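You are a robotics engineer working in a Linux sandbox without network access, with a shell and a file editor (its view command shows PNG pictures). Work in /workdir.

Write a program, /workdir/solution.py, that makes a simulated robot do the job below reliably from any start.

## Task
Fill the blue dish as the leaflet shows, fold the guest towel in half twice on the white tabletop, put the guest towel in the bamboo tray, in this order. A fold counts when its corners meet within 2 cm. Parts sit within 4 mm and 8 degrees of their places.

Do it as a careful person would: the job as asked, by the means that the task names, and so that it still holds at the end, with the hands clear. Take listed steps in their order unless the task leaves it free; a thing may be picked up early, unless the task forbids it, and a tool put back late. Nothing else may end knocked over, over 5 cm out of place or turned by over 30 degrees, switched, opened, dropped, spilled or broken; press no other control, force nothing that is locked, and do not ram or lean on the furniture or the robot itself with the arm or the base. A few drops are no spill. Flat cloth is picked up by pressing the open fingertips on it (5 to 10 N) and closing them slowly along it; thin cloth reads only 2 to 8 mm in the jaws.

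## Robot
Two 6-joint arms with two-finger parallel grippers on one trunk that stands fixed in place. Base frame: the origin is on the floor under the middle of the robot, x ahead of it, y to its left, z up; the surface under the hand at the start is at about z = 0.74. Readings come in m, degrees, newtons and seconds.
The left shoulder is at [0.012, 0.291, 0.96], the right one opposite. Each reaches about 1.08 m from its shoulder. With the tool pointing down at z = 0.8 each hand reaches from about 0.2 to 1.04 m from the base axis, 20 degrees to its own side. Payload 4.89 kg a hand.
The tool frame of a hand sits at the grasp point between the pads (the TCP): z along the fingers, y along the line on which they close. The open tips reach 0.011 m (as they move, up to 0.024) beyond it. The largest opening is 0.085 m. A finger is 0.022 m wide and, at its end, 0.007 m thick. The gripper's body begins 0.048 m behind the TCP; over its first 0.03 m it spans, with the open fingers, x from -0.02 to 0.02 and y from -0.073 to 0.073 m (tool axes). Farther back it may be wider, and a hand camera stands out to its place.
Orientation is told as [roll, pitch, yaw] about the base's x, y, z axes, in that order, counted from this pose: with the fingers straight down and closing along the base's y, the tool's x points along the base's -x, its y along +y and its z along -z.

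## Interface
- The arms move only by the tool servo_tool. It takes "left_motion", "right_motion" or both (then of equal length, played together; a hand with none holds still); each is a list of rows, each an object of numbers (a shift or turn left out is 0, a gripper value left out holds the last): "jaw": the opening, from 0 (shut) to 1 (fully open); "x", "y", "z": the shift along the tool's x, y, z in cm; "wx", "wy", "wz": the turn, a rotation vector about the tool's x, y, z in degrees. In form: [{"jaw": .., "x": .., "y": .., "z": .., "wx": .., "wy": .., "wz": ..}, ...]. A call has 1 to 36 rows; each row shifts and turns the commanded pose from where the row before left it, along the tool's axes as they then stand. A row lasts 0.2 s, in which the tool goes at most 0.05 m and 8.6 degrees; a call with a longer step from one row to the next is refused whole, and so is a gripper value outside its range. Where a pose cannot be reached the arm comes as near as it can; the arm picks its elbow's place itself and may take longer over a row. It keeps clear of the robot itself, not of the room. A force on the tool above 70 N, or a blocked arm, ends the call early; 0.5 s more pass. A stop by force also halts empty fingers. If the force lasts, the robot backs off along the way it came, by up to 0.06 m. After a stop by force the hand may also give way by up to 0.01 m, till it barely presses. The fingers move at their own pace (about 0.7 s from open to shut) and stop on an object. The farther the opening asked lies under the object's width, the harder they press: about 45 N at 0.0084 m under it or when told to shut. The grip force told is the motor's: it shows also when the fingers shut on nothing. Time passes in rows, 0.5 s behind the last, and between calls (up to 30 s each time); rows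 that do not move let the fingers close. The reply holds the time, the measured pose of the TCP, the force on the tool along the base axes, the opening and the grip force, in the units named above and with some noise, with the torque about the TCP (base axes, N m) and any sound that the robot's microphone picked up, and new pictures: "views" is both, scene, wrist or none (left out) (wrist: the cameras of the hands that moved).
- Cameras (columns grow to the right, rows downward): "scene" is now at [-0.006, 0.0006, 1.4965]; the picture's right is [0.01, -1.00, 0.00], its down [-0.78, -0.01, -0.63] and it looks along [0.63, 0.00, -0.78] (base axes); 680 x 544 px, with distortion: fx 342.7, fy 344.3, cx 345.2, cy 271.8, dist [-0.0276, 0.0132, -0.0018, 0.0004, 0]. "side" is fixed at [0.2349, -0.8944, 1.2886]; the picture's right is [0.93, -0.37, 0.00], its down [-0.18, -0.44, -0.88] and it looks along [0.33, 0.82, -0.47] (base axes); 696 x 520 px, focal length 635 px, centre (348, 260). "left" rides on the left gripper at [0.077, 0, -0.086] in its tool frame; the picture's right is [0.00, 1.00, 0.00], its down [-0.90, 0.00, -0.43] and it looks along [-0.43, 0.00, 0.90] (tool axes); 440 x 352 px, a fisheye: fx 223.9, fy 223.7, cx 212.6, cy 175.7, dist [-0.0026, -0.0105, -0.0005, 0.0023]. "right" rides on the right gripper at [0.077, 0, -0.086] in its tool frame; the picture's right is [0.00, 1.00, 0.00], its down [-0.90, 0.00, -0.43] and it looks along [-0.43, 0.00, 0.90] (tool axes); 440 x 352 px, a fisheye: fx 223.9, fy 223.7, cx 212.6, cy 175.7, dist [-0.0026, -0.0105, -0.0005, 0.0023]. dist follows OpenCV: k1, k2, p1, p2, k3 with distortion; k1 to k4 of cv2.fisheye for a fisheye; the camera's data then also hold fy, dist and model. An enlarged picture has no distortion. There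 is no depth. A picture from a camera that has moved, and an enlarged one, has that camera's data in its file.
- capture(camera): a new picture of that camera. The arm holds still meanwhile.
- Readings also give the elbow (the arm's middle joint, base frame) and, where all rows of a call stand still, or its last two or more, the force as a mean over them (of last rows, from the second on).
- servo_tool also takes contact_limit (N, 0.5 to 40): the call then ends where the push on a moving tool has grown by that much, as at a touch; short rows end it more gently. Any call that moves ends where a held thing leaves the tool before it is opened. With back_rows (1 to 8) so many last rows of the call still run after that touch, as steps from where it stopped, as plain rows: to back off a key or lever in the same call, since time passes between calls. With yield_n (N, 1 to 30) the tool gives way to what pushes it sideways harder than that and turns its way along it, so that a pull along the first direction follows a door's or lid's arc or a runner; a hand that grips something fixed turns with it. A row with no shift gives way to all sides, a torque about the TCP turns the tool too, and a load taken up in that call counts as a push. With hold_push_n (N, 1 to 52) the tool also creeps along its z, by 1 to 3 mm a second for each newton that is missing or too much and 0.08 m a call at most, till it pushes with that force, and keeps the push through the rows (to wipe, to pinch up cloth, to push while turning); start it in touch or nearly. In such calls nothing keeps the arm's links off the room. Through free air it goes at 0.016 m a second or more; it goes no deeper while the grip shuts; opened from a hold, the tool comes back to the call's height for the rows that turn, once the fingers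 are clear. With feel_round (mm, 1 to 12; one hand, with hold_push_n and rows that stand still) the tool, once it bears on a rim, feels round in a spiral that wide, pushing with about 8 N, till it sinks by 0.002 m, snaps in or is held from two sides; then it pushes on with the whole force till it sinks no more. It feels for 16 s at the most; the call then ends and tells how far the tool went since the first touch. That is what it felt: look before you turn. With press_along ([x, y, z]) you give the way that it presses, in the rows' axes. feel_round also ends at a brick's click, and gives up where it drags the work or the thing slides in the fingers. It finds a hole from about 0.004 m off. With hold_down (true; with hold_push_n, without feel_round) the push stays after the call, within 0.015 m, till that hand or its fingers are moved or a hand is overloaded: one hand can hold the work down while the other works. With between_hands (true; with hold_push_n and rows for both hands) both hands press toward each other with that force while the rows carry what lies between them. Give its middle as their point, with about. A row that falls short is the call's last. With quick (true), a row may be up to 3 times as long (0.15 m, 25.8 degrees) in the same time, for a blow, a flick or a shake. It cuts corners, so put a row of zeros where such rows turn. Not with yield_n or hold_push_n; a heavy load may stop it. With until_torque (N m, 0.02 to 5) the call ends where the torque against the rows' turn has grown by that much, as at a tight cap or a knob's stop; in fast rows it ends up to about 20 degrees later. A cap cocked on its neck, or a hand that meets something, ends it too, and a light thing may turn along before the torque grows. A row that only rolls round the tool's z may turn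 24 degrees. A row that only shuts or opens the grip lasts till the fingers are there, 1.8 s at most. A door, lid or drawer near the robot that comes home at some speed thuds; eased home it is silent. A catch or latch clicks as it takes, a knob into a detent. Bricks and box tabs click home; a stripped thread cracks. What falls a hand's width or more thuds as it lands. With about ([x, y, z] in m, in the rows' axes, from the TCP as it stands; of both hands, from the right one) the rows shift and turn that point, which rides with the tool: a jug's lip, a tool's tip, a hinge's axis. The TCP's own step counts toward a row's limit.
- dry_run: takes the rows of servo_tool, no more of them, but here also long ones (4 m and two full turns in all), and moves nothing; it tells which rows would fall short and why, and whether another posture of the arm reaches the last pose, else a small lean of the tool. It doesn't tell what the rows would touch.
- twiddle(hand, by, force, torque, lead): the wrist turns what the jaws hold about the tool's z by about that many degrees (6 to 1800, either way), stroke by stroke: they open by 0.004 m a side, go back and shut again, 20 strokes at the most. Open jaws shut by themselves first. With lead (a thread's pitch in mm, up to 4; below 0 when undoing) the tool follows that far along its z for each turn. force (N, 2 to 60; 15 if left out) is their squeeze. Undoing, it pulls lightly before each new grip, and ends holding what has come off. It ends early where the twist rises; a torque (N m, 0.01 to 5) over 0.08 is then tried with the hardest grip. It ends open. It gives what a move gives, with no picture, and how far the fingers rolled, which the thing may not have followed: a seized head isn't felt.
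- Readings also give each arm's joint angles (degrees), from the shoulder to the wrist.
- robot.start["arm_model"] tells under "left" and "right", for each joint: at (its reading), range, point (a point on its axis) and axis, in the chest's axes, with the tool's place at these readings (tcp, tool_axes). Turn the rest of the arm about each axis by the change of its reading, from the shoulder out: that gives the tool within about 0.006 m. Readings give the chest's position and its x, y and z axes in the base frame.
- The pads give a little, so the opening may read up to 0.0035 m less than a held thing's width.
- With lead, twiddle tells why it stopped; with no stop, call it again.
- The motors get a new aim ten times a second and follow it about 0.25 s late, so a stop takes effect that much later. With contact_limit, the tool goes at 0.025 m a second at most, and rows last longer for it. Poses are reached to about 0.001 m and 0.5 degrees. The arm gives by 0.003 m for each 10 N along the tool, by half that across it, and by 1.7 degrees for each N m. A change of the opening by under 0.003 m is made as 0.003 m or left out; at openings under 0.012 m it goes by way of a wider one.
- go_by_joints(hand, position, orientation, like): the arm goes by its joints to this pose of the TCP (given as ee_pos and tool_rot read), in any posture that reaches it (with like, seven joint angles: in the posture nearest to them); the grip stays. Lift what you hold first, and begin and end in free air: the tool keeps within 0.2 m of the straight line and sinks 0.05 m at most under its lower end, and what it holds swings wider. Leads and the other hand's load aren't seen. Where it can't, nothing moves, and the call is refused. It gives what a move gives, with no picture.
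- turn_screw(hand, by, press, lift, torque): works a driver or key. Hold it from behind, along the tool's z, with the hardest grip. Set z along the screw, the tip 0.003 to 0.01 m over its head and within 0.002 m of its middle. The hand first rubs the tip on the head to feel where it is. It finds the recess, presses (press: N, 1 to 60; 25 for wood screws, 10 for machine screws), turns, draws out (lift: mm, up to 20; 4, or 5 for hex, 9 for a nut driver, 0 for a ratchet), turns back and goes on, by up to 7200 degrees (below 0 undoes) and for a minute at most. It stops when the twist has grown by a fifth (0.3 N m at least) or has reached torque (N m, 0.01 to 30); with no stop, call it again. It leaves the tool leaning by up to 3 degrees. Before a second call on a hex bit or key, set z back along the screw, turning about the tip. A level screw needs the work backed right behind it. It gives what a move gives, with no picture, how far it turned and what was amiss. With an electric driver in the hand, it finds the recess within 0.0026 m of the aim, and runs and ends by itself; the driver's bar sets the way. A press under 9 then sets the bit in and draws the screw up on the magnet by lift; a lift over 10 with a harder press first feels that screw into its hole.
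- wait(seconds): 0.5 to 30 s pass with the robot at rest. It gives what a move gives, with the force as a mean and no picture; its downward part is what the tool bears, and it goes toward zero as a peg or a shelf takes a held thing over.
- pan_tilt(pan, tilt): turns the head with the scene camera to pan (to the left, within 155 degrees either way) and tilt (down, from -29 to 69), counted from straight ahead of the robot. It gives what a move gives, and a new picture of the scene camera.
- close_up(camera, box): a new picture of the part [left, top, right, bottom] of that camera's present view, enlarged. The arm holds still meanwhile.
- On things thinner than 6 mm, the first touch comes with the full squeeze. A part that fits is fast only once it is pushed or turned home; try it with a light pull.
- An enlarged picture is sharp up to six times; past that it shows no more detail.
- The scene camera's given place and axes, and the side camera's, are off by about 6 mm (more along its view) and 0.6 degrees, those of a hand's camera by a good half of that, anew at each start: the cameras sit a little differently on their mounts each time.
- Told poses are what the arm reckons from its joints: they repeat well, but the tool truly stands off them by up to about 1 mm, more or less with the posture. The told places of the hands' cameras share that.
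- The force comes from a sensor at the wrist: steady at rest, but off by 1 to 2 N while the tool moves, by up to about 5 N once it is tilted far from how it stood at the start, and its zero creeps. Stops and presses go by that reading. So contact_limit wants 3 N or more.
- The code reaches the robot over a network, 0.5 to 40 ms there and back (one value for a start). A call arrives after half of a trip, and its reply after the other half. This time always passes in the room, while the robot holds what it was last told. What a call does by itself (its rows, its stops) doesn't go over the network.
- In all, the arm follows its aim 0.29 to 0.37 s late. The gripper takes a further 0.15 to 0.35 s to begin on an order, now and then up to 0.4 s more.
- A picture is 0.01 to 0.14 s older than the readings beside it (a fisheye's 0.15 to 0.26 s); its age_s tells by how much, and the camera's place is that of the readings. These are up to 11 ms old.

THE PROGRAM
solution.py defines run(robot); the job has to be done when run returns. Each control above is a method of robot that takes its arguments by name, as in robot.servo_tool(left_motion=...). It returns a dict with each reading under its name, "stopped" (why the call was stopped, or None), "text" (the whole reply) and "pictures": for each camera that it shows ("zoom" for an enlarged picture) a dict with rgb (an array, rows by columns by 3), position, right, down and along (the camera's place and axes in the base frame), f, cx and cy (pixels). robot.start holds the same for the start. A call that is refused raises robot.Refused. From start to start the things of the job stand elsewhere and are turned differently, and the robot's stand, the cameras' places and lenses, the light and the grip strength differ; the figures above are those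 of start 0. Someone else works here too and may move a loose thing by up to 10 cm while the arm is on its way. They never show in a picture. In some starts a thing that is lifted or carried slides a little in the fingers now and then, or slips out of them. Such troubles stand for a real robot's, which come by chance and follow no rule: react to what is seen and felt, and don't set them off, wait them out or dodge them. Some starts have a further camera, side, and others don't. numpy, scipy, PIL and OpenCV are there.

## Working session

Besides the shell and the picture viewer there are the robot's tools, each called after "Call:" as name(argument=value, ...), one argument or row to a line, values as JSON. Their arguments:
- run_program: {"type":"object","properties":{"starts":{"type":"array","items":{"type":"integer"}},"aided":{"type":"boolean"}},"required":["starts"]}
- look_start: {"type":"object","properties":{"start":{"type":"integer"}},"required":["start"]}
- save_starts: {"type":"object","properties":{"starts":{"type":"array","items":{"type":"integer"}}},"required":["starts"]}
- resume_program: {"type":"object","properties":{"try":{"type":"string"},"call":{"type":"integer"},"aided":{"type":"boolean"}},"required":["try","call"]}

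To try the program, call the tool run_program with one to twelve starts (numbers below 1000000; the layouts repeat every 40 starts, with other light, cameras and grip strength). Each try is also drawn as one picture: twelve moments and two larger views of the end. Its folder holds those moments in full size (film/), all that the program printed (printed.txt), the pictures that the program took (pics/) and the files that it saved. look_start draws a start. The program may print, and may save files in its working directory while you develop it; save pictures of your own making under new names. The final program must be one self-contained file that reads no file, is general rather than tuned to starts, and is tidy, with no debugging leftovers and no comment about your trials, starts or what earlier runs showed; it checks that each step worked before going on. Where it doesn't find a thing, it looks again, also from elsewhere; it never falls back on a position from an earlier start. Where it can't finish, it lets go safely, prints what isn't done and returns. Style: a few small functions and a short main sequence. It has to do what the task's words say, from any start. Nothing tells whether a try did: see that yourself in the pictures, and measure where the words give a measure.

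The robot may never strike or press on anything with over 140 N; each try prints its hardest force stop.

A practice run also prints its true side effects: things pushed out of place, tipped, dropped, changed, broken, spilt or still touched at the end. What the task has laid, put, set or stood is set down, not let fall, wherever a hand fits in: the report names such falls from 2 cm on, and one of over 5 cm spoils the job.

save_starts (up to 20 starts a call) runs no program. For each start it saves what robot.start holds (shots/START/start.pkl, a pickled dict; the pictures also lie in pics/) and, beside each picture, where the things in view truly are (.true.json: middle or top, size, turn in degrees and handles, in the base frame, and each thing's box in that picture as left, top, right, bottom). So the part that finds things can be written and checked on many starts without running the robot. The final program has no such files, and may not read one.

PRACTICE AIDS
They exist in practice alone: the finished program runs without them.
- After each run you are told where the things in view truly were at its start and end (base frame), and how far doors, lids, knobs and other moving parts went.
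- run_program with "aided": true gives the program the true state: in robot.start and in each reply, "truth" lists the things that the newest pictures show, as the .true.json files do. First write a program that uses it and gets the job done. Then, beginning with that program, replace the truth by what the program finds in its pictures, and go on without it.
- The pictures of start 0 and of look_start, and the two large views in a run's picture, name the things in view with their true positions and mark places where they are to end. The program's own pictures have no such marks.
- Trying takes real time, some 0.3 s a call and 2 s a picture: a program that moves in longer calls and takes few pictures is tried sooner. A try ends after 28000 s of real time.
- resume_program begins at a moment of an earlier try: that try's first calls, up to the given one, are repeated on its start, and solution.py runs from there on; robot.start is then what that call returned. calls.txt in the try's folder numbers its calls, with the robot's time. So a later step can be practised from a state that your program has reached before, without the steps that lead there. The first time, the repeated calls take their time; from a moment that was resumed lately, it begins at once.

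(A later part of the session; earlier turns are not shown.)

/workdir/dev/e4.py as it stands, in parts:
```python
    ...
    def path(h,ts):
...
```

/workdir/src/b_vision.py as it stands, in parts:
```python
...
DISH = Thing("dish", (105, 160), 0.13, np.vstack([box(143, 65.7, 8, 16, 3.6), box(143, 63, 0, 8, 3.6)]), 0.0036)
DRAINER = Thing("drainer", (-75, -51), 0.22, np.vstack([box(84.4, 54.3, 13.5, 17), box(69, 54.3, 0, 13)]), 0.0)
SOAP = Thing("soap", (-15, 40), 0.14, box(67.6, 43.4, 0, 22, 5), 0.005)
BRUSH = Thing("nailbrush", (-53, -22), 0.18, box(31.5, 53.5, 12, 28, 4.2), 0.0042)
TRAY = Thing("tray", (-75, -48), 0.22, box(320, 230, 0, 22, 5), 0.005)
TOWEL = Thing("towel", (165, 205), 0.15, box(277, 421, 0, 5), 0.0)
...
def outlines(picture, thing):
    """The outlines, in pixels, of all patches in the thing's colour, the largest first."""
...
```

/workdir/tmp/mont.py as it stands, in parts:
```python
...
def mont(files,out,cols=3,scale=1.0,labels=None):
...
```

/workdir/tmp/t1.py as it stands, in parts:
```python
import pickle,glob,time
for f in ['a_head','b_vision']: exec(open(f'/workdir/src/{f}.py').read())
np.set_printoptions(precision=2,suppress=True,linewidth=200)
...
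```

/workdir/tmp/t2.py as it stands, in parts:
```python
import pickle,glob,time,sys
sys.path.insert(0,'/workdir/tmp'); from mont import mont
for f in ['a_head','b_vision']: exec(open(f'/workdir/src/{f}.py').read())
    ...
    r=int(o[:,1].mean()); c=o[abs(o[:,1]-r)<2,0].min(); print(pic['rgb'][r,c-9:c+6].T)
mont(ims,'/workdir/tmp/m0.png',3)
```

Call:
run_program(
  starts=[0,5,7,9,12,16],
  aided=true,
)

```text
start 0: the program crashed; ended at 308 s after 214 calls; force stops 0; side effects: none; picture: runs/009_start0/film.png
truly, at the start (base frame, m): guest dish middle [0.462, -0.348, 0.748], turned -84.0 degrees; slatted drainer middle [0.561, -0.303, 0.748], turned 93.0 degrees; guest soap middle [0.716, -0.311, 0.751], turned -67.0 degrees; guest nailbrush middle [0.64, -0.495, 0.754], turned -67.0 degrees; guest towel middle [0.637, 0.018, 0.743], its own corners [[0.47, 0.218, 0.743], [0.522, -0.2, 0.743], [0.797, -0.177, 0.743], [0.745, 0.241, 0.743]], 100% lying open; white tabletop top [0.72, 0.0, 0.74], turned -90.0 degrees; bamboo tray top [0.58, 0.385, 0.745], turned -90.0 degrees; leaflet middle [0.912, -0.191, 0.873], turned -92.0 degrees; bamboo tray middle [0.58, 0.385, 0.751], turned -90.0 degrees
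truly, at the end (base frame, m): guest dish middle [0.462, -0.348, 0.748], turned -84.0 degrees; slatted drainer middle [0.46, -0.325, 0.753], turned 96.0 degrees; guest soap middle [0.461, -0.324, 0.773], turned -84.0 degrees; guest nailbrush middle [0.467, -0.397, 0.759], turned -83.0 degrees; guest towel middle [0.637, 0.018, 0.743], its own corners [[0.47, 0.218, 0.743], [0.522, -0.2, 0.743], [0.797, -0.177, 0.743], [0.745, 0.241, 0.743]], 100% lying open; white tabletop top [0.72, 0.0, 0.74], turned -90.0 degrees; bamboo tray top [0.58, 0.385, 0.745], turned -90.0 degrees
Trying again: the drainer is not in the fingers
Trying again: the dish is gone
Traceback (most recent call last):
  File "solution.py", line 517, in run
    try: main(SPY)
         ~~~~^^^^^
  File "solution.py", line 464, in main
    fill_dish(rig, tray)
    ~~~~~~~~~^^^^^^^^^^^
  File "solution.py", line 459, in fill_dish
    dish = put_in_dish(rig, part, dish, tray)
  File "solution.py", line 442, in put_in_dish
    raise Failed(f"the {part.thing.name} is not in its place")
<run_path>.Failed: the nailbrush is not in its place

start 5: the program crashed; ended at 236 s after 160 calls; force stops 0; side effects: none; picture: runs/009_start5/film.png
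truly, at the start (base frame, m): guest dish middle [0.687, -0.36, 0.748], turned 52.0 degrees; slatted drainer middle [0.771, -0.196, 0.748], turned -167.0 degrees; guest soap middle [0.945, -0.158, 0.751], turned 134.0 degrees; guest nailbrush middle [0.806, -0.352, 0.754], turned 5.0 degrees; guest towel middle [0.782, 0.11, 0.743], its own corners [[0.627, 0.319, 0.743], [0.655, -0.101, 0.743], [0.931, -0.094, 0.743], [0.903, 0.326, 0.743]], 100% lying open; white tabletop top [0.92, 0.1, 0.74], turned -90.0 degrees; bamboo tray top [0.78, 0.485, 0.745], turned -90.0 degrees; bamboo tray middle [0.78, 0.485, 0.751], turned -90.0 degrees
truly, at the end (base frame, m): guest dish middle [0.687, -0.36, 0.748], turned 52.0 degrees; slatted drainer middle [0.672, -0.379, 0.753], turned -126.0 degrees; guest soap middle [0.673, -0.381, 0.773], turned -127.0 degrees; guest nailbrush middle [1.057, -0.189, 0.754], turned -35.0 degrees; guest towel middle [0.782, 0.11, 0.743], its own corners [[0.627, 0.319, 0.743], [0.655, -0.101, 0.743], [0.931, -0.094, 0.743], [0.903, 0.326, 0.743]], 100% lying open; white tabletop top [0.92, 0.1, 0.74], turned -90.0 degrees; bamboo tray top [0.78, 0.485, 0.745], turned -90.0 degrees
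Trying again: the dish is gone
Trying again: the dish cannot be made out
Trying again: the nailbrush is not to be seen
Trying again: the nailbrush is not to be seen
Trying again: the nailbrush is not to be seen
Trying again: the nailbrush is not to be seen
Trying again: the nailbrush is not to be seen
Traceback (most recent call last):
  File "solution.py", line 517, in run
    try: main(SPY)
         ~~~~^^^^^
  File "solution.py", line 464, in main
    fill_dish(rig, tray)
    ~~~~~~~~~^^^^^^^^^^^
  File "solution.py", line 459, in fill_dish
    dish = put_in_dish(rig, part, dish, tray)
  File "solution.py", line 442, in put_in_dish
    raise Failed(f"the {part.thing.name} is not in its place")
<run_path>.Failed: the nailbrush is not in its place

start 7: the program crashed; ended at 132 s after 126 calls; force stops 0; side effects: none; picture: runs/009_start7/film.png
truly, at the start (base frame, m): guest dish middle [0.464, -0.47, 0.748], turned 60.0 degrees; slatted drainer middle [0.708, -0.415, 0.748], turned -84.0 degrees; guest soap middle [0.608, -0.32, 0.751], turned 71.0 degrees; guest nailbrush middle [0.586, -0.438, 0.754], turned 52.0 degrees; guest towel middle [0.606, -0.043, 0.743], its own corners [[0.422, 0.141, 0.743], [0.509, -0.27, 0.743], [0.781, -0.224, 0.743], [0.694, 0.188, 0.743]], 100% lying open; white tabletop top [0.72, -0.05, 0.74], turned -90.0 degrees; bamboo tray top [0.58, 0.335, 0.745], turned -90.0 degrees; bamboo tray middle [0.58, 0.335, 0.751], turned -90.0 degrees
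truly, at the end (base frame, m): guest dish middle [0.464, -0.47, 0.748], turned 60.0 degrees; slatted drainer middle [0.451, -0.49, 0.753], turned 60.0 degrees; guest soap middle [0.452, -0.491, 0.773], turned 59.0 degrees; guest nailbrush middle [0.586, -0.438, 0.754], turned 52.0 degrees; guest towel middle [0.606, -0.043, 0.743], its own corners [[0.422, 0.141, 0.743], [0.509, -0.27, 0.743], [0.781, -0.224, 0.743], [0.694, 0.188, 0.743]], 100% lying open; white tabletop top [0.72, -0.05, 0.74], turned -90.0 degrees; bamboo tray top [0.58, 0.335, 0.745], turned -90.0 degrees
Trying again: the dish is gone
Trying again: the dish cannot be made out
Trying again: the dish cannot be made out
Trying again: the dish cannot be made out
Trying again: the dish cannot be made out
Trying again: the dish cannot be made out
Traceback (most recent call last):
  File "solution.py", line 517, in run
    try: main(SPY)
         ~~~~^^^^^
  File "solution.py", line 464, in main
    fill_dish(rig, tray)
    ~~~~~~~~~^^^^^^^^^^^
  File "solution.py", line 459, in fill_dish
    dish = put_in_dish(rig, part, dish, tray)
  File "solution.py", line 442, in put_in_dish
    raise Failed(f"the {part.thing.name} is not in its place")
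<run_path>.Failed: the soap is not in its place

start 9: the program crashed; ended at 157 s after 147 calls; force stops 1, the hardest at 70 N; side effects: none; picture: runs/009_start9/film.png
truly, at the start (base frame, m): guest dish middle [0.768, -0.255, 0.748], turned 26.0 degrees; slatted drainer middle [0.802, -0.456, 0.748], turned -32.0 degrees; guest soap middle [0.91, -0.379, 0.751], turned 59.0 degrees; guest nailbrush middle [0.567, -0.32, 0.754], turned -26.0 degrees; guest towel middle [0.771, 0.079, 0.743], its own corners [[0.597, 0.273, 0.743], [0.662, -0.143, 0.743], [0.937, -0.111, 0.743], [0.871, 0.305, 0.743]], 100% lying open; white tabletop top [0.87, 0.05, 0.74], turned -90.0 degrees; bamboo tray top [0.73, 0.435, 0.745], turned -90.0 degrees
truly, at the end (base frame, m): guest dish middle [0.768, -0.255, 0.748], turned 26.0 degrees; slatted drainer middle [0.746, -0.265, 0.753], turned 26.0 degrees; guest soap middle [1.043, -0.286, 0.774], turned 17.0 degrees; guest nailbrush middle [0.567, -0.32, 0.754], turned -26.0 degrees; guest towel middle [0.771, 0.079, 0.743], its own corners [[0.597, 0.273, 0.743], [0.662, -0.143, 0.743], [0.937, -0.111, 0.743], [0.871, 0.305, 0.743]], 100% lying open; white tabletop top [0.87, 0.05, 0.74], turned -90.0 degrees; bamboo tray top [0.73, 0.435, 0.745], turned -90.0 degrees
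Trying again: the dish cannot be made out
Trying again: the dish cannot be made out
Trying again: the dish cannot be made out
Trying again: stopped in row 15 (right hand): the force on the tool passed its limit at 70 N (the readings are from after the stop); the commanded pose is now the measured one
Trying again: the dish cannot be made out
Trying again: the soap is not to be seen
Traceback (most recent call last):
  File "solution.py", line 517, in run
    try: main(SPY)
         ~~~~^^^^^
  File "solution.py", line 464, in main
    fill_dish(rig, tray)
    ~~~~~~~~~^^^^^^^^^^^
  File "solution.py", line 459, in fill_dish
    dish = put_in_dish(rig, part, dish, tray)
  File "solution.py", line 442, in put_in_dish
    raise Failed(f"the {part.thing.name} is not in its place")
<run_path>.Failed: the soap is not in its place

start 12: the program crashed; ended at 312 s after 246 calls; force stops 0; side effects: none; picture: runs/009_start12/film.png
truly, at the start (base frame, m): guest dish middle [0.701, -0.345, 0.748], turned -17.0 degrees; slatted drainer middle [0.502, -0.425, 0.748], turned 14.0 degrees; guest soap middle [0.663, -0.508, 0.751], turned -158.0 degrees; guest nailbrush middle [0.517, -0.338, 0.754], turned -36.0 degrees; guest towel middle [0.616, -0.02, 0.743], its own corners [[0.443, 0.174, 0.743], [0.506, -0.242, 0.743], [0.781, -0.21, 0.743], [0.717, 0.205, 0.743]], 100% lying open; white tabletop top [0.77, 0.0, 0.74], turned -90.0 degrees; bamboo tray top [0.63, 0.385, 0.745], turned -90.0 degrees
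truly, at the end (base frame, m): guest dish middle [0.701, -0.345, 0.748], turned -17.0 degrees; slatted drainer middle [0.68, -0.338, 0.753], turned -17.0 degrees; guest soap middle [0.68, -0.338, 0.773], turned 162.0 degrees; guest nailbrush middle [0.83, -0.384, 0.754], turned -17.0 degrees; guest towel middle [0.616, -0.02, 0.743], its own corners [[0.443, 0.174, 0.743], [0.506, -0.242, 0.743], [0.781, -0.21, 0.743], [0.717, 0.205, 0.743]], 100% lying open; white tabletop top [0.77, 0.0, 0.74], turned -90.0 degrees; bamboo tray top [0.63, 0.385, 0.745], turned -90.0 degrees; leaflet middle [0.993, -0.263, 0.873], turned -92.0 degrees
Trying again: the dish is gone
Traceback (most recent call last):
  File "solution.py", line 517, in run
    try: main(SPY)
         ~~~~^^^^^
  File "solution.py", line 464, in main
    fill_dish(rig, tray)
    ~~~~~~~~~^^^^^^^^^^^
  File "solution.py", line 459, in fill_dish
    dish = put_in_dish(rig, part, dish, tray)
  File "solution.py", line 442, in put_in_dish
    raise Failed(f"the {part.thing.name} is not in its place")
<run_path>.Failed: the nailbrush is not in its place

start 16: the program crashed; ended at 207 s after 143 calls; force stops 1, the hardest at 80 N; side effects: none; picture: runs/009_start16/film.png
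truly, at the start (base frame, m): guest dish middle [0.642, -0.332, 0.748], turned -51.0 degrees; slatted drainer middle [0.789, -0.394, 0.748], turned 176.0 degrees; guest soap middle [0.772, -0.268, 0.751], turned -9.0 degrees; guest nailbrush middle [0.767, -0.531, 0.754], turned -136.0 degrees; guest towel middle [0.725, 0.019, 0.743], its own corners [[0.576, 0.232, 0.743], [0.592, -0.188, 0.743], [0.868, -0.189, 0.743], [0.852, 0.232, 0.743]], 100% lying open; white tabletop top [0.82, 0.0, 0.74], turned -90.0 degrees; bamboo tray top [0.68, 0.385, 0.745], turned -90.0 degrees; bamboo tray middle [0.68, 0.385, 0.751], turned -90.0 degrees
truly, at the end (base frame, m): guest dish middle [0.642, -0.332, 0.748], turned -51.0 degrees; slatted drainer middle [0.628, -0.315, 0.753], turned 130.0 degrees; guest soap middle [0.958, -0.338, 0.774], turned -147.0 degrees; guest nailbrush middle [0.767, -0.531, 0.754], turned -136.0 degrees; guest towel middle [0.725, 0.019, 0.743], its own corners [[0.576, 0.232, 0.743], [0.592, -0.188, 0.743], [0.868, -0.189, 0.743], [0.852, 0.232, 0.743]], 100% lying open; white tabletop top [0.82, 0.0, 0.74], turned -90.0 degrees; bamboo tray top [0.68, 0.385, 0.745], turned -90.0 degrees
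Trying again: the drainer is not in the fingers
Trying again: stopped in row 18 (right hand): the force on the tool passed its limit at 80 N (the readings are from after the stop); the commanded pose is now the measured one
Trying again: the soap is not to be seen
Trying again: the soap is not to be seen
Trying again: the soap is not to be seen
Trying again: the soap is not to be seen
Trying again: the soap is not to be seen
Traceback (most recent call last):
  File "solution.py", line 517, in run
    try: main(SPY)
         ~~~~^^^^^
  File "solution.py", line 464, in main
    fill_dish(rig, tray)
    ~~~~~~~~~^^^^^^^^^^^
  File "solution.py", line 459, in fill_dish
    dish = put_in_dish(rig, part, dish, tray)
  File "solution.py", line 442, in put_in_dish
    raise Failed(f"the {part.thing.name} is not in its place")
<run_path>.Failed: the soap is not in its place
```

```bash
cd /workdir; head -75 runs/009_start0/log.txt | cut -c1-130; echo; grep -n -A14 'soap' runs/009_start16/log.txt | head -50 | cut -c1-130
```

```text
#0 t0 survey begin
#2 t4 survey end R [ 0.42 -0.62  1.1 ] w 85.2 85.2
#2 t4 survey begin
#4 t5 survey end R [ 0.42  -0.621  1.1  ] w 85.2 85.2
#4 t5 calibrate begin
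#6 t8   see dish err(2.3 2.4 -0.3 l0.0) m0.96 l0.0
#8 t12   see dish err(2.4 -0.6 -0.1 l0.0) m0.97 l0.0
#10 t17   see dish err(-0.9 1.7 -0.3 l0.0) m0.97 l0.0
#12 t22   see dish err(0.5 0.3 -0.2 l0.0) m0.98 l0.0
#12 t22 calibrate end R [ 0.461 -0.346  0.86 ] w 85.2 85.2
#14 t23 survey begin
#17 t28 survey end R [ 0.42  -0.621  1.099] w 85.2 85.2
#19 t31   see dish err(1.3 1.1 -0.4 l0.0) m0.97 l0.0
#21 t33   see drainer err(0.9 0.3 0.6 l-1.2) m0.97 l-1.2
#23 t34   see drainer err(1.2 0.6 0.3 l-0.7) m0.97 l-0.7
#25 t35   see drainer err(0.6 0.7 0.5 l0.0) m0.95 l0.0
#25 t35 pick begin
#29 t42   felt 11.0 of 12.0, tips 10.9 [0.3, 0.0, 0.7]
#30 t44 pick FAILED the drainer is not in the fingers
#35 t51   see dish err(1.0 0.2 -0.1 l0.0) m0.98 l0.0
#37 t52   see drainer err(2.2 -1.1 0.8 l-3.5) m0.55 l-3.5
#39 t54   see drainer err(0.9 0.6 0.5 l-0.5) m0.97 l-0.5
#41 t55   see drainer err(0.7 0.9 0.3 l0.0) m0.94 l0.0
#41 t55 pick begin
#45 t62   felt 12.1 of 12.2, tips 10.0 [0.0, 0.4, 0.2]
#47 t66 pick end R [ 0.613 -0.375  0.815] w 85.2 54.9
#47 t66 line_up begin
#49 t68   see drainer err(0.1 0.3 -0.1 l-2.4) m0.81 l39.6
#49 t68   see dish err(0.4 -0.7 -0.1 l0.0) m0.54 l0.0
#49 t68 line_up end R [ 0.46  -0.325  0.815] w 85.2 54.9
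#49 t68 set_down begin
#52 t74   stop stopped in row 13 (right hand): the force on the tool changed by as much as was asked; the
#52 t74   felt 16.3 of 18.0, tips 19.3 [0.0, 0.1, 0.8]
#55 t80 set_down end R [ 0.459 -0.325  0.819] w 85.2 84.9
#57 t81   see dish err(0.5 0.4 -0.1 l0.0) m0.99 l0.0
#59 t82   see drainer err(-0.3 2.0 -0.0 l0.6) m0.85 l5.6
#59 t82 survey begin
#62 t87 survey end R [ 0.42 -0.62  1.1 ] w 85.2 84.9
#64 t90   see dish err(0.6 0.4 -0.1 l0.0) m0.98 l0.0
#66 t92   see soap err(0.5 1.0 -0.2 l0.1) m0.96 l0.1
#68 t94   see soap err(-0.1 0.7 -0.0 l-0.6) m0.97 l-0.6
#70 t95   see soap err(-0.2 1.0 -0.1 l0.0) m0.97 l0.0
#70 t95 pick begin
#74 t102   felt 17.2 of 18.3, tips 8.3 [0.1, 0.4, 0.5]
#76 t107 pick end R [ 0.717 -0.31   0.816] w 85.2 44.1
#76 t107 line_up begin
#78 t110   see soap err(-0.6 4.4 -2.7 l12.4) m0.59 l60.4
#78 t110   see dish none
#78 t110 line_up FAILED the dish is gone
#79 t115   felt 25.4 of 49.8, tips 29.4 [0.3, 0.0, -0.4]
#84 t121   see dish err(1.4 -0.8 -0.1 l0.0) m0.98 l0.0
#86 t124   see soap none
#86 t124 survey begin
#89 t128 survey end R [ 0.422 -0.621  1.101] w 85.2 84.9
#91 t132   see soap err(-0.1 0.5 -0.2 l-0.1) m0.98 l21.9
#93 t133   see soap err(-0.1 0.0 -0.2 l-0.6) m0.98 l21.4
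#93 t133 survey begin
#96 t137 survey end R [ 0.42  -0.621  1.1  ] w 85.2 84.9
#98 t141   see dish err(0.4 0.3 -0.3 l0.0) m0.98 l0.0
#100 t143   see nailbrush err(0.6 0.7 -0.0 l1.3) m0.98 l1.3
#102 t144   see nailbrush err(0.5 1.0 0.1 l1.1) m0.98 l1.1
#104 t145   see nailbrush err(0.3 0.4 0.0 l0.0) m0.95 l0.0
#104 t145 pick begin
#108 t152   felt 14.3 of 14.8, tips 18.4 [-0.1, 1.0, 0.6]
#110 t156 pick end R [ 0.64  -0.495  0.823] w 85.2 54.0
#110 t156 line_up begin
#112 t159   see nailbrush err(0.5 0.3 -0.2 l-0.4) m0.83 l48.6
#112 t159   see dish err(0.2 1.7 -0.3 l0.0) m0.64 l0.0
#112 t159 line_up end R [ 0.468 -0.395  0.825] w 85.2 54.0
#112 t159 set_down begin
#115 t166   felt 14.2 of 18.0, tips 21.5 [0.2, -0.1, 0.1]
#118 t171 set_down end R [ 0.467 -0.396  0.822] w 85.2 85.2
#120 t172   see dish err(0.5 0.8 -0.1 l0.0) m0.73 l0.0
#122 t173   see nailbrush err(0.1 2.0 0.8 l3.2) m0.94 l8.2
#122 t173 pick begin

39:#66 t94   see soap err(-0.2 0.2 0.0 l-0.2) m0.96 l-0.2
40:#68 t95   see soap err(-0.0 -0.5 0.1 l0.0) m0.97 l0.0
41-#68 t95 pick begin
42-#72 t102   felt 18.9 of 18.9, tips 6.9 [0.0, 0.0, 0.1]
43-#74 t107 pick end R [ 0.771 -0.269  0.815] w 85.1 44.0
44-#74 t107 line_up begin
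45:#76 t109   see soap err(-5.1 2.5 -9.5 l8.8) m0.71 l55.8
46-#76 t109   see dish err(401.2 -13.1 -63.3 l0.0) m0.47 l0.0
47-#77 t115   stop stopped in row 18 (right hand): the force on the tool passed its limit at 80 N (the readin
48-#77 t115 line_up FAILED stopped in row 18 (right hand): the force on the tool passed its limit at 80 N (the readings are from a
49-#78 t117   felt 2.1 of 60.0, tips 70.6 [-7.8, 1.4, 2.7]
50-#83 t126   see dish err(-0.9 -0.4 0.2 l0.0) m0.54 l0.0
51-#85 t127   see dish err(-0.2 -0.2 0.4 l0.0) m0.98 l0.0
52:#87 t130   see soap none
53-#87 t130 survey begin
54:#93 t138 survey FAILED the soap is not to be seen
55-#97 t144   see dish err(0.2 -0.2 0.5 l0.0) m0.99 l0.0
56:#99 t146   see soap none
57-#99 t146 survey begin
58:#105 t154 survey FAILED the soap is not to be seen
59-#109 t160   see dish err(0.0 -0.2 0.5 l0.0) m0.99 l0.0
60:#111 t163   see soap none
61-#111 t163 survey begin
62:#117 t171 survey FAILED the soap is not to be seen
63-#121 t177   see dish err(0.4 0.2 0.4 l0.0) m0.99 l0.0
64:#123 t179   see soap none
65-#123 t179 survey begin
66:#129 t188 survey FAILED the soap is not to be seen
67-#133 t194   see dish err(0.7 -0.1 0.5 l0.0) m0.97 l0.0
68:#135 t196   see soap none
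69-#135 t196 survey begin
70:#141 t204 survey FAILED the soap is not to be seen
```

```bash
cd /workdir; cat > tmp/sp.py <<'EOF'
"""sp.py COLS run:n[,n..] ... : shows the pictures of calls with outlines"""
import pickle,sys,glob
sys.path.insert(0,'/workdir/tmp'); from mont import mont
for f in ['a_head','b_vision']: exec(open(f'/workdir/src/{f}.py').read())
TH={t.name:t for t in (DISH,DRAINER,SOAP,BRUSH,TRAY,TOWEL)}
ims=[];labels=[]
for a in sys.argv[2:]:
    run,ns=a.split(':'); P=pickle.load(open(f'/workdir/runs/{run}/pics.pkl','rb'))
    for n in map(int,ns.split(',')):
        X=[x for x in P if x['n']==n]
        if not X: print('none',run,n); continue
        im=np.ascontiguousarray(X[0]['pic']['rgb'][...,::-1]).copy()
        for x,c in zip(X,[(0,255,255),(0,0,255),(255,0,255)]):
            for o in outlines(x['pic'],TH[x['thing']]): im[o[:,1],o[:,0]]=c
        im=cv2.resize(im,(440,int(440*im.shape[0]/im.shape[1])))
        cv2.putText(im,f'{run} #{n}',(5,18),0,0.55,(255,0,0),2); ims.append(im)
mont(ims,'/workdir/tmp/m0.png',int(sys.argv[1]))
EOF
python3 tmp/sp.py 4 009_start0:49,59,78,112,120,122 009_start16:76; tail -n +75 runs/009_start0/log.txt | head -24 | cut -c1-120; grep -B3 -A4 FAILED runs/009_start7/log.txt | head -40 | cut -c1-120; cat runs/009_start0/calls.txt | sed -n 26,34p | cut -c1-250
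```

```text
#122 t173 pick begin
#126 t180   felt 14.3 of 14.6, tips 26.2 [-0.1, 0.1, 0.1]
#128 t184 pick end R [ 0.467 -0.394  0.824] w 85.2 54.0
#128 t184 line_up begin
#130 t185   see nailbrush err(0.6 1.0 -1.5 l-0.2) m0.86 l44.8
#130 t185   see dish err(0.5 1.8 -0.2 l0.0) m0.65 l0.0
#130 t185 line_up end R [ 0.467 -0.395  0.824] w 85.2 54.0
#130 t185 set_down begin
#133 t191   stop stopped in row 13 (right hand): the force on the tool changed by as much as was asked; the
#133 t191   felt 14.7 of 18.0, tips 23.8 [0.3, 0.1, 1.0]
#136 t197 set_down end R [ 0.466 -0.394  0.824] w 85.2 85.2
#138 t198   see dish err(0.6 0.4 -0.1 l0.0) m0.67 l0.0
#140 t199   see dish err(0.6 0.2 -0.1 l0.0) m0.67 l0.0
#142 t201   see dish err(0.5 0.3 -0.1 l0.0) m0.58 l0.0
#144 t202   see dish err(0.7 0.3 0.0 l0.0) m0.71 l0.0
#146 t203   see nailbrush err(0.7 2.0 0.7 l3.2) m0.89 l8.2
#146 t203 pick begin
#150 t210   felt 14.7 of 15.2, tips 26.5 [-0.4, 0.3, 0.4]
#152 t214 pick end R [ 0.467 -0.394  0.823] w 85.2 54.0
#152 t214 line_up begin
#154 t216   see nailbrush err(1.4 -0.1 -1.1 l-0.7) m0.84 l43.3
#154 t216   see dish err(0.5 1.9 -0.1 l0.0) m0.66 l0.0
#154 t216 line_up end R [ 0.468 -0.396  0.824] w 85.2 54.0
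#154 t216 set_down begin
#60 t82 line_up begin
#62 t85   see soap err(4.6 -3.2 -78.2 l9.7) m0.55 l56.7
#62 t85   see dish none
#62 t85 line_up FAILED the dish is gone
#63 t90   felt 24.8 of 48.2, tips 28.4 [0.0, 0.2, -0.5]
#68 t96   see dish err(1.2 0.1 -0.4 l0.0) m0.53 l0.0
#70 t97   see dish err(1.1 0.1 -0.3 l0.0) m0.53 l0.0
#72 t98   see dish err(1.2 0.2 -0.3 l0.0) m0.53 l0.0
26 36.7 s servo_tool
27 38.0 s servo_tool
28 39.3 s servo_tool
29 41.8 s servo_tool
30 43.9 s servo_tool
31 45.4 s servo_tool
32 47.5 s servo_tool
33 49.2 s servo_tool
34 50.7 s servo_tool
```

View /workdir/tmp/m0.png

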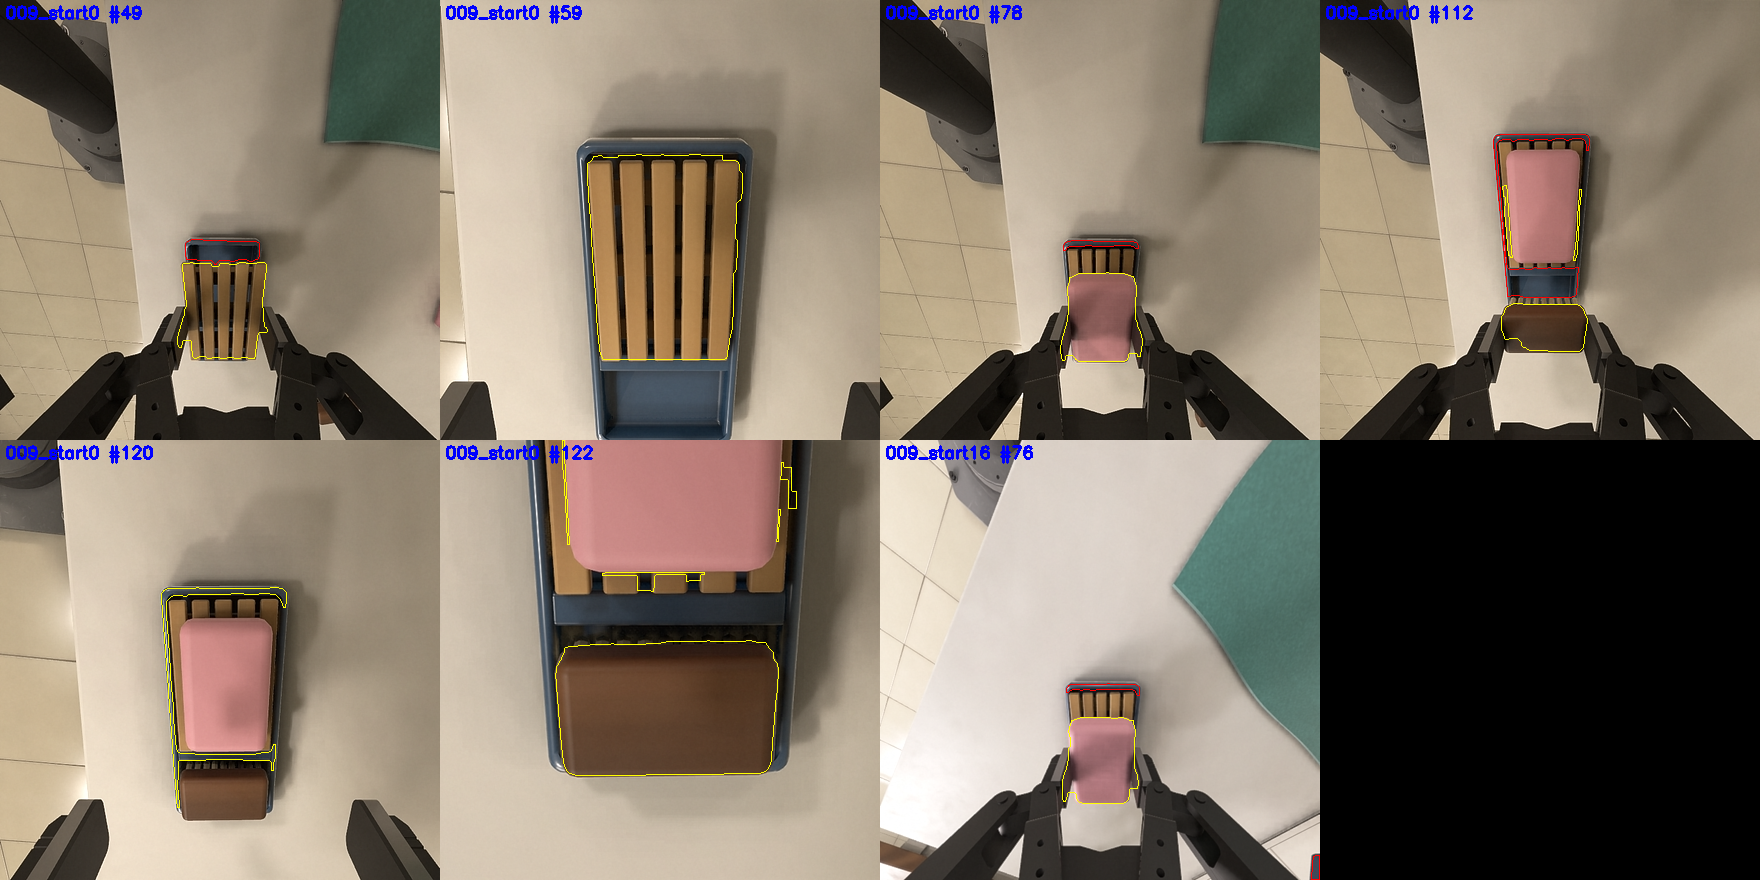

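```bash
cd /workdir; for s in 0 5 7 9 12 16; do echo == $s; awk '/survey begin/{c++} c>=3 && c<=3' runs/009_start$s/log.txt | grep -E 'felt|see|pick' | cut -c1-100 | tail -n +3 | awk '{$2="";print}' ; done
```

```text
== 0
#23  see drainer err(1.2 0.6 0.3 l-0.7) m0.97 l-0.7
#25  see drainer err(0.6 0.7 0.5 l0.0) m0.95 l0.0
#25  pick begin
#29  felt 11.0 of 12.0, tips 10.9 [0.3, 0.0, 0.7]
#30  pick FAILED the drainer is not in the fingers
#35  see dish err(1.0 0.2 -0.1 l0.0) m0.98 l0.0
#37  see drainer err(2.2 -1.1 0.8 l-3.5) m0.55 l-3.5
#39  see drainer err(0.9 0.6 0.5 l-0.5) m0.97 l-0.5
#41  see drainer err(0.7 0.9 0.3 l0.0) m0.94 l0.0
#41  pick begin
#45  felt 12.1 of 12.2, tips 10.0 [0.0, 0.4, 0.2]
#47  pick end R [ 0.613 -0.375 0.815] w 85.2 54.9
#49  see drainer err(0.1 0.3 -0.1 l-2.4) m0.81 l39.6
#49  see dish err(0.4 -0.7 -0.1 l0.0) m0.54 l0.0
#52  felt 16.3 of 18.0, tips 19.3 [0.0, 0.1, 0.8]
#57  see dish err(0.5 0.4 -0.1 l0.0) m0.99 l0.0
#59  see drainer err(-0.3 2.0 -0.0 l0.6) m0.85 l5.6
== 5
#23  see drainer err(0.2 -0.7 0.4 l0.0) m0.97 l0.0
#23  pick begin
#27  felt 12.1 of 12.5, tips 10.2 [-0.4, -0.1, 0.5]
#29  pick end R [ 0.772 -0.197 0.815] w 85.3 55.2
#31  see drainer err(0.0 -0.9 0.4 l-1.7) m0.85 l47.3
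#31  see dish err(0.1 -0.4 0.8 l0.0) m0.55 l0.0
#34  felt 12.0 of 18.0, tips 17.1 [-0.3, 0.3, -0.1]
#39  see dish err(-0.1 -0.8 1.0 l0.0) m0.99 l0.0
#41  see drainer err(-1.7 -1.9 0.2 l0.9) m0.91 l5.9
== 7
#23  see drainer err(0.3 1.1 -0.5 l0.1) m0.97 l0.1
#25  see drainer err(0.5 1.4 -0.5 l0.0) m0.98 l0.0
#25  pick begin
#29  felt 10.6 of 11.6, tips 10.9 [-0.2, 0.4, 0.3]
#31  pick end R [ 0.708 -0.413 0.817] w 85.1 54.8
#33  see drainer err(2.8 -0.3 -0.7 l1.5) m0.84 l48.5
#33  see dish err(2.5 1.2 -0.6 l0.0) m0.54 l0.0
#36  felt 9.4 of 18.0, tips 17.3 [-0.5, 0.2, 0.1]
#41  see dish err(1.1 0.7 -0.3 l0.0) m0.97 l0.0
#43  see drainer err(0.9 -0.7 0.3 l2.0) m0.91 l7.0
== 9
#23  see drainer err(0.1 -0.6 -0.9 l-0.4) m0.99 l-0.4
#25  see drainer err(0.2 -0.6 -0.9 l0.0) m0.99 l0.0
#25  pick begin
#29  felt 12.0 of 12.5, tips 10.4 [0.3, 0.0, 0.8]
#31  pick end R [ 0.802 -0.456 0.816] w 85.0 55.4
#33  see drainer err(-0.5 -1.0 -0.8 l0.2) m0.86 l48.2
#33  see dish err(1.2 -1.1 -0.7 l0.0) m0.54 l0.0
#36  felt 11.0 of 18.0, tips 17.2 [0.4, 0.1, 0.3]
#41  see dish err(-0.5 -0.8 -0.2 l0.0) m0.53 l0.0
#43  see dish err(-0.4 -0.8 -0.4 l0.0) m0.53 l0.0
#45  see dish err(-0.6 -0.7 -0.4 l0.0) m0.53 l0.0
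#47  see dish err(-0.6 -0.6 -0.2 l0.0) m0.53 l0.0
#49  see dish err(-0.7 -1.0 -0.5 l0.0) m0.98 l0.0
#51  see drainer err(-0.7 -0.9 -0.8 l0.8) m0.88 l5.8
== 12
#23  see drainer err(-0.6 -0.6 -0.0 l0.3) m0.97 l0.3
#25  see drainer err(-0.8 -0.6 0.1 l0.0) m0.98 l0.0
#25  pick begin
#29  felt 10.6 of 11.8, tips 11.1 [-0.9, -0.1, -0.1]
#31  pick end R [ 0.502 -0.426 0.816] w 85.2 54.8
#33  see drainer err(-1.2 0.2 -0.8 l0.3) m0.77 l48.3
#33  see dish err(0.5 -0.6 -0.5 l0.0) m0.55 l0.0
#36  felt 11.1 of 18.0, tips 17.0 [-0.7, -0.5, -0.4]
#41  see dish err(-1.2 -1.1 -0.5 l0.0) m0.99 l0.0
#43  see drainer err(-2.9 0.1 -0.9 l0.9) m0.83 l5.9
== 16
#23  see drainer err(-0.5 -0.7 0.5 l0.0) m0.97 l0.0
#23  pick begin
#27  felt 10.3 of 12.0, tips 11.5 [-0.4, 0.2, 2.5]
#28  pick FAILED the drainer is not in the fingers
#33  see dish err(-0.3 0.1 0.4 l0.0) m0.99 l0.0
#35  see drainer err(0.5 -1.1 0.5 l-0.9) m0.55 l-0.9
#37  see drainer err(0.2 -0.2 0.2 l-0.4) m0.98 l-0.4
#39  see drainer err(-0.1 -0.3 0.3 l0.0) m0.98 l0.0
#39  pick begin
#43  felt 11.2 of 12.1, tips 10.8 [-0.6, 0.0, 0.0]
#45  pick end R [ 0.745 -0.463 0.816] w 85.1 55.2
#47  see drainer err(-1.1 -0.5 0.1 l-1.2) m0.84 l46.8
#47  see dish err(0.6 -0.6 0.7 l0.0) m0.55 l0.0
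#50  felt 12.6 of 18.0, tips 17.2 [0.0, -0.1, -0.4]
#55  see dish err(0.1 -0.0 0.4 l0.0) m0.98 l0.0
#57  see drainer err(-1.5 1.0 0.4 l0.0) m0.87 l5.0
```

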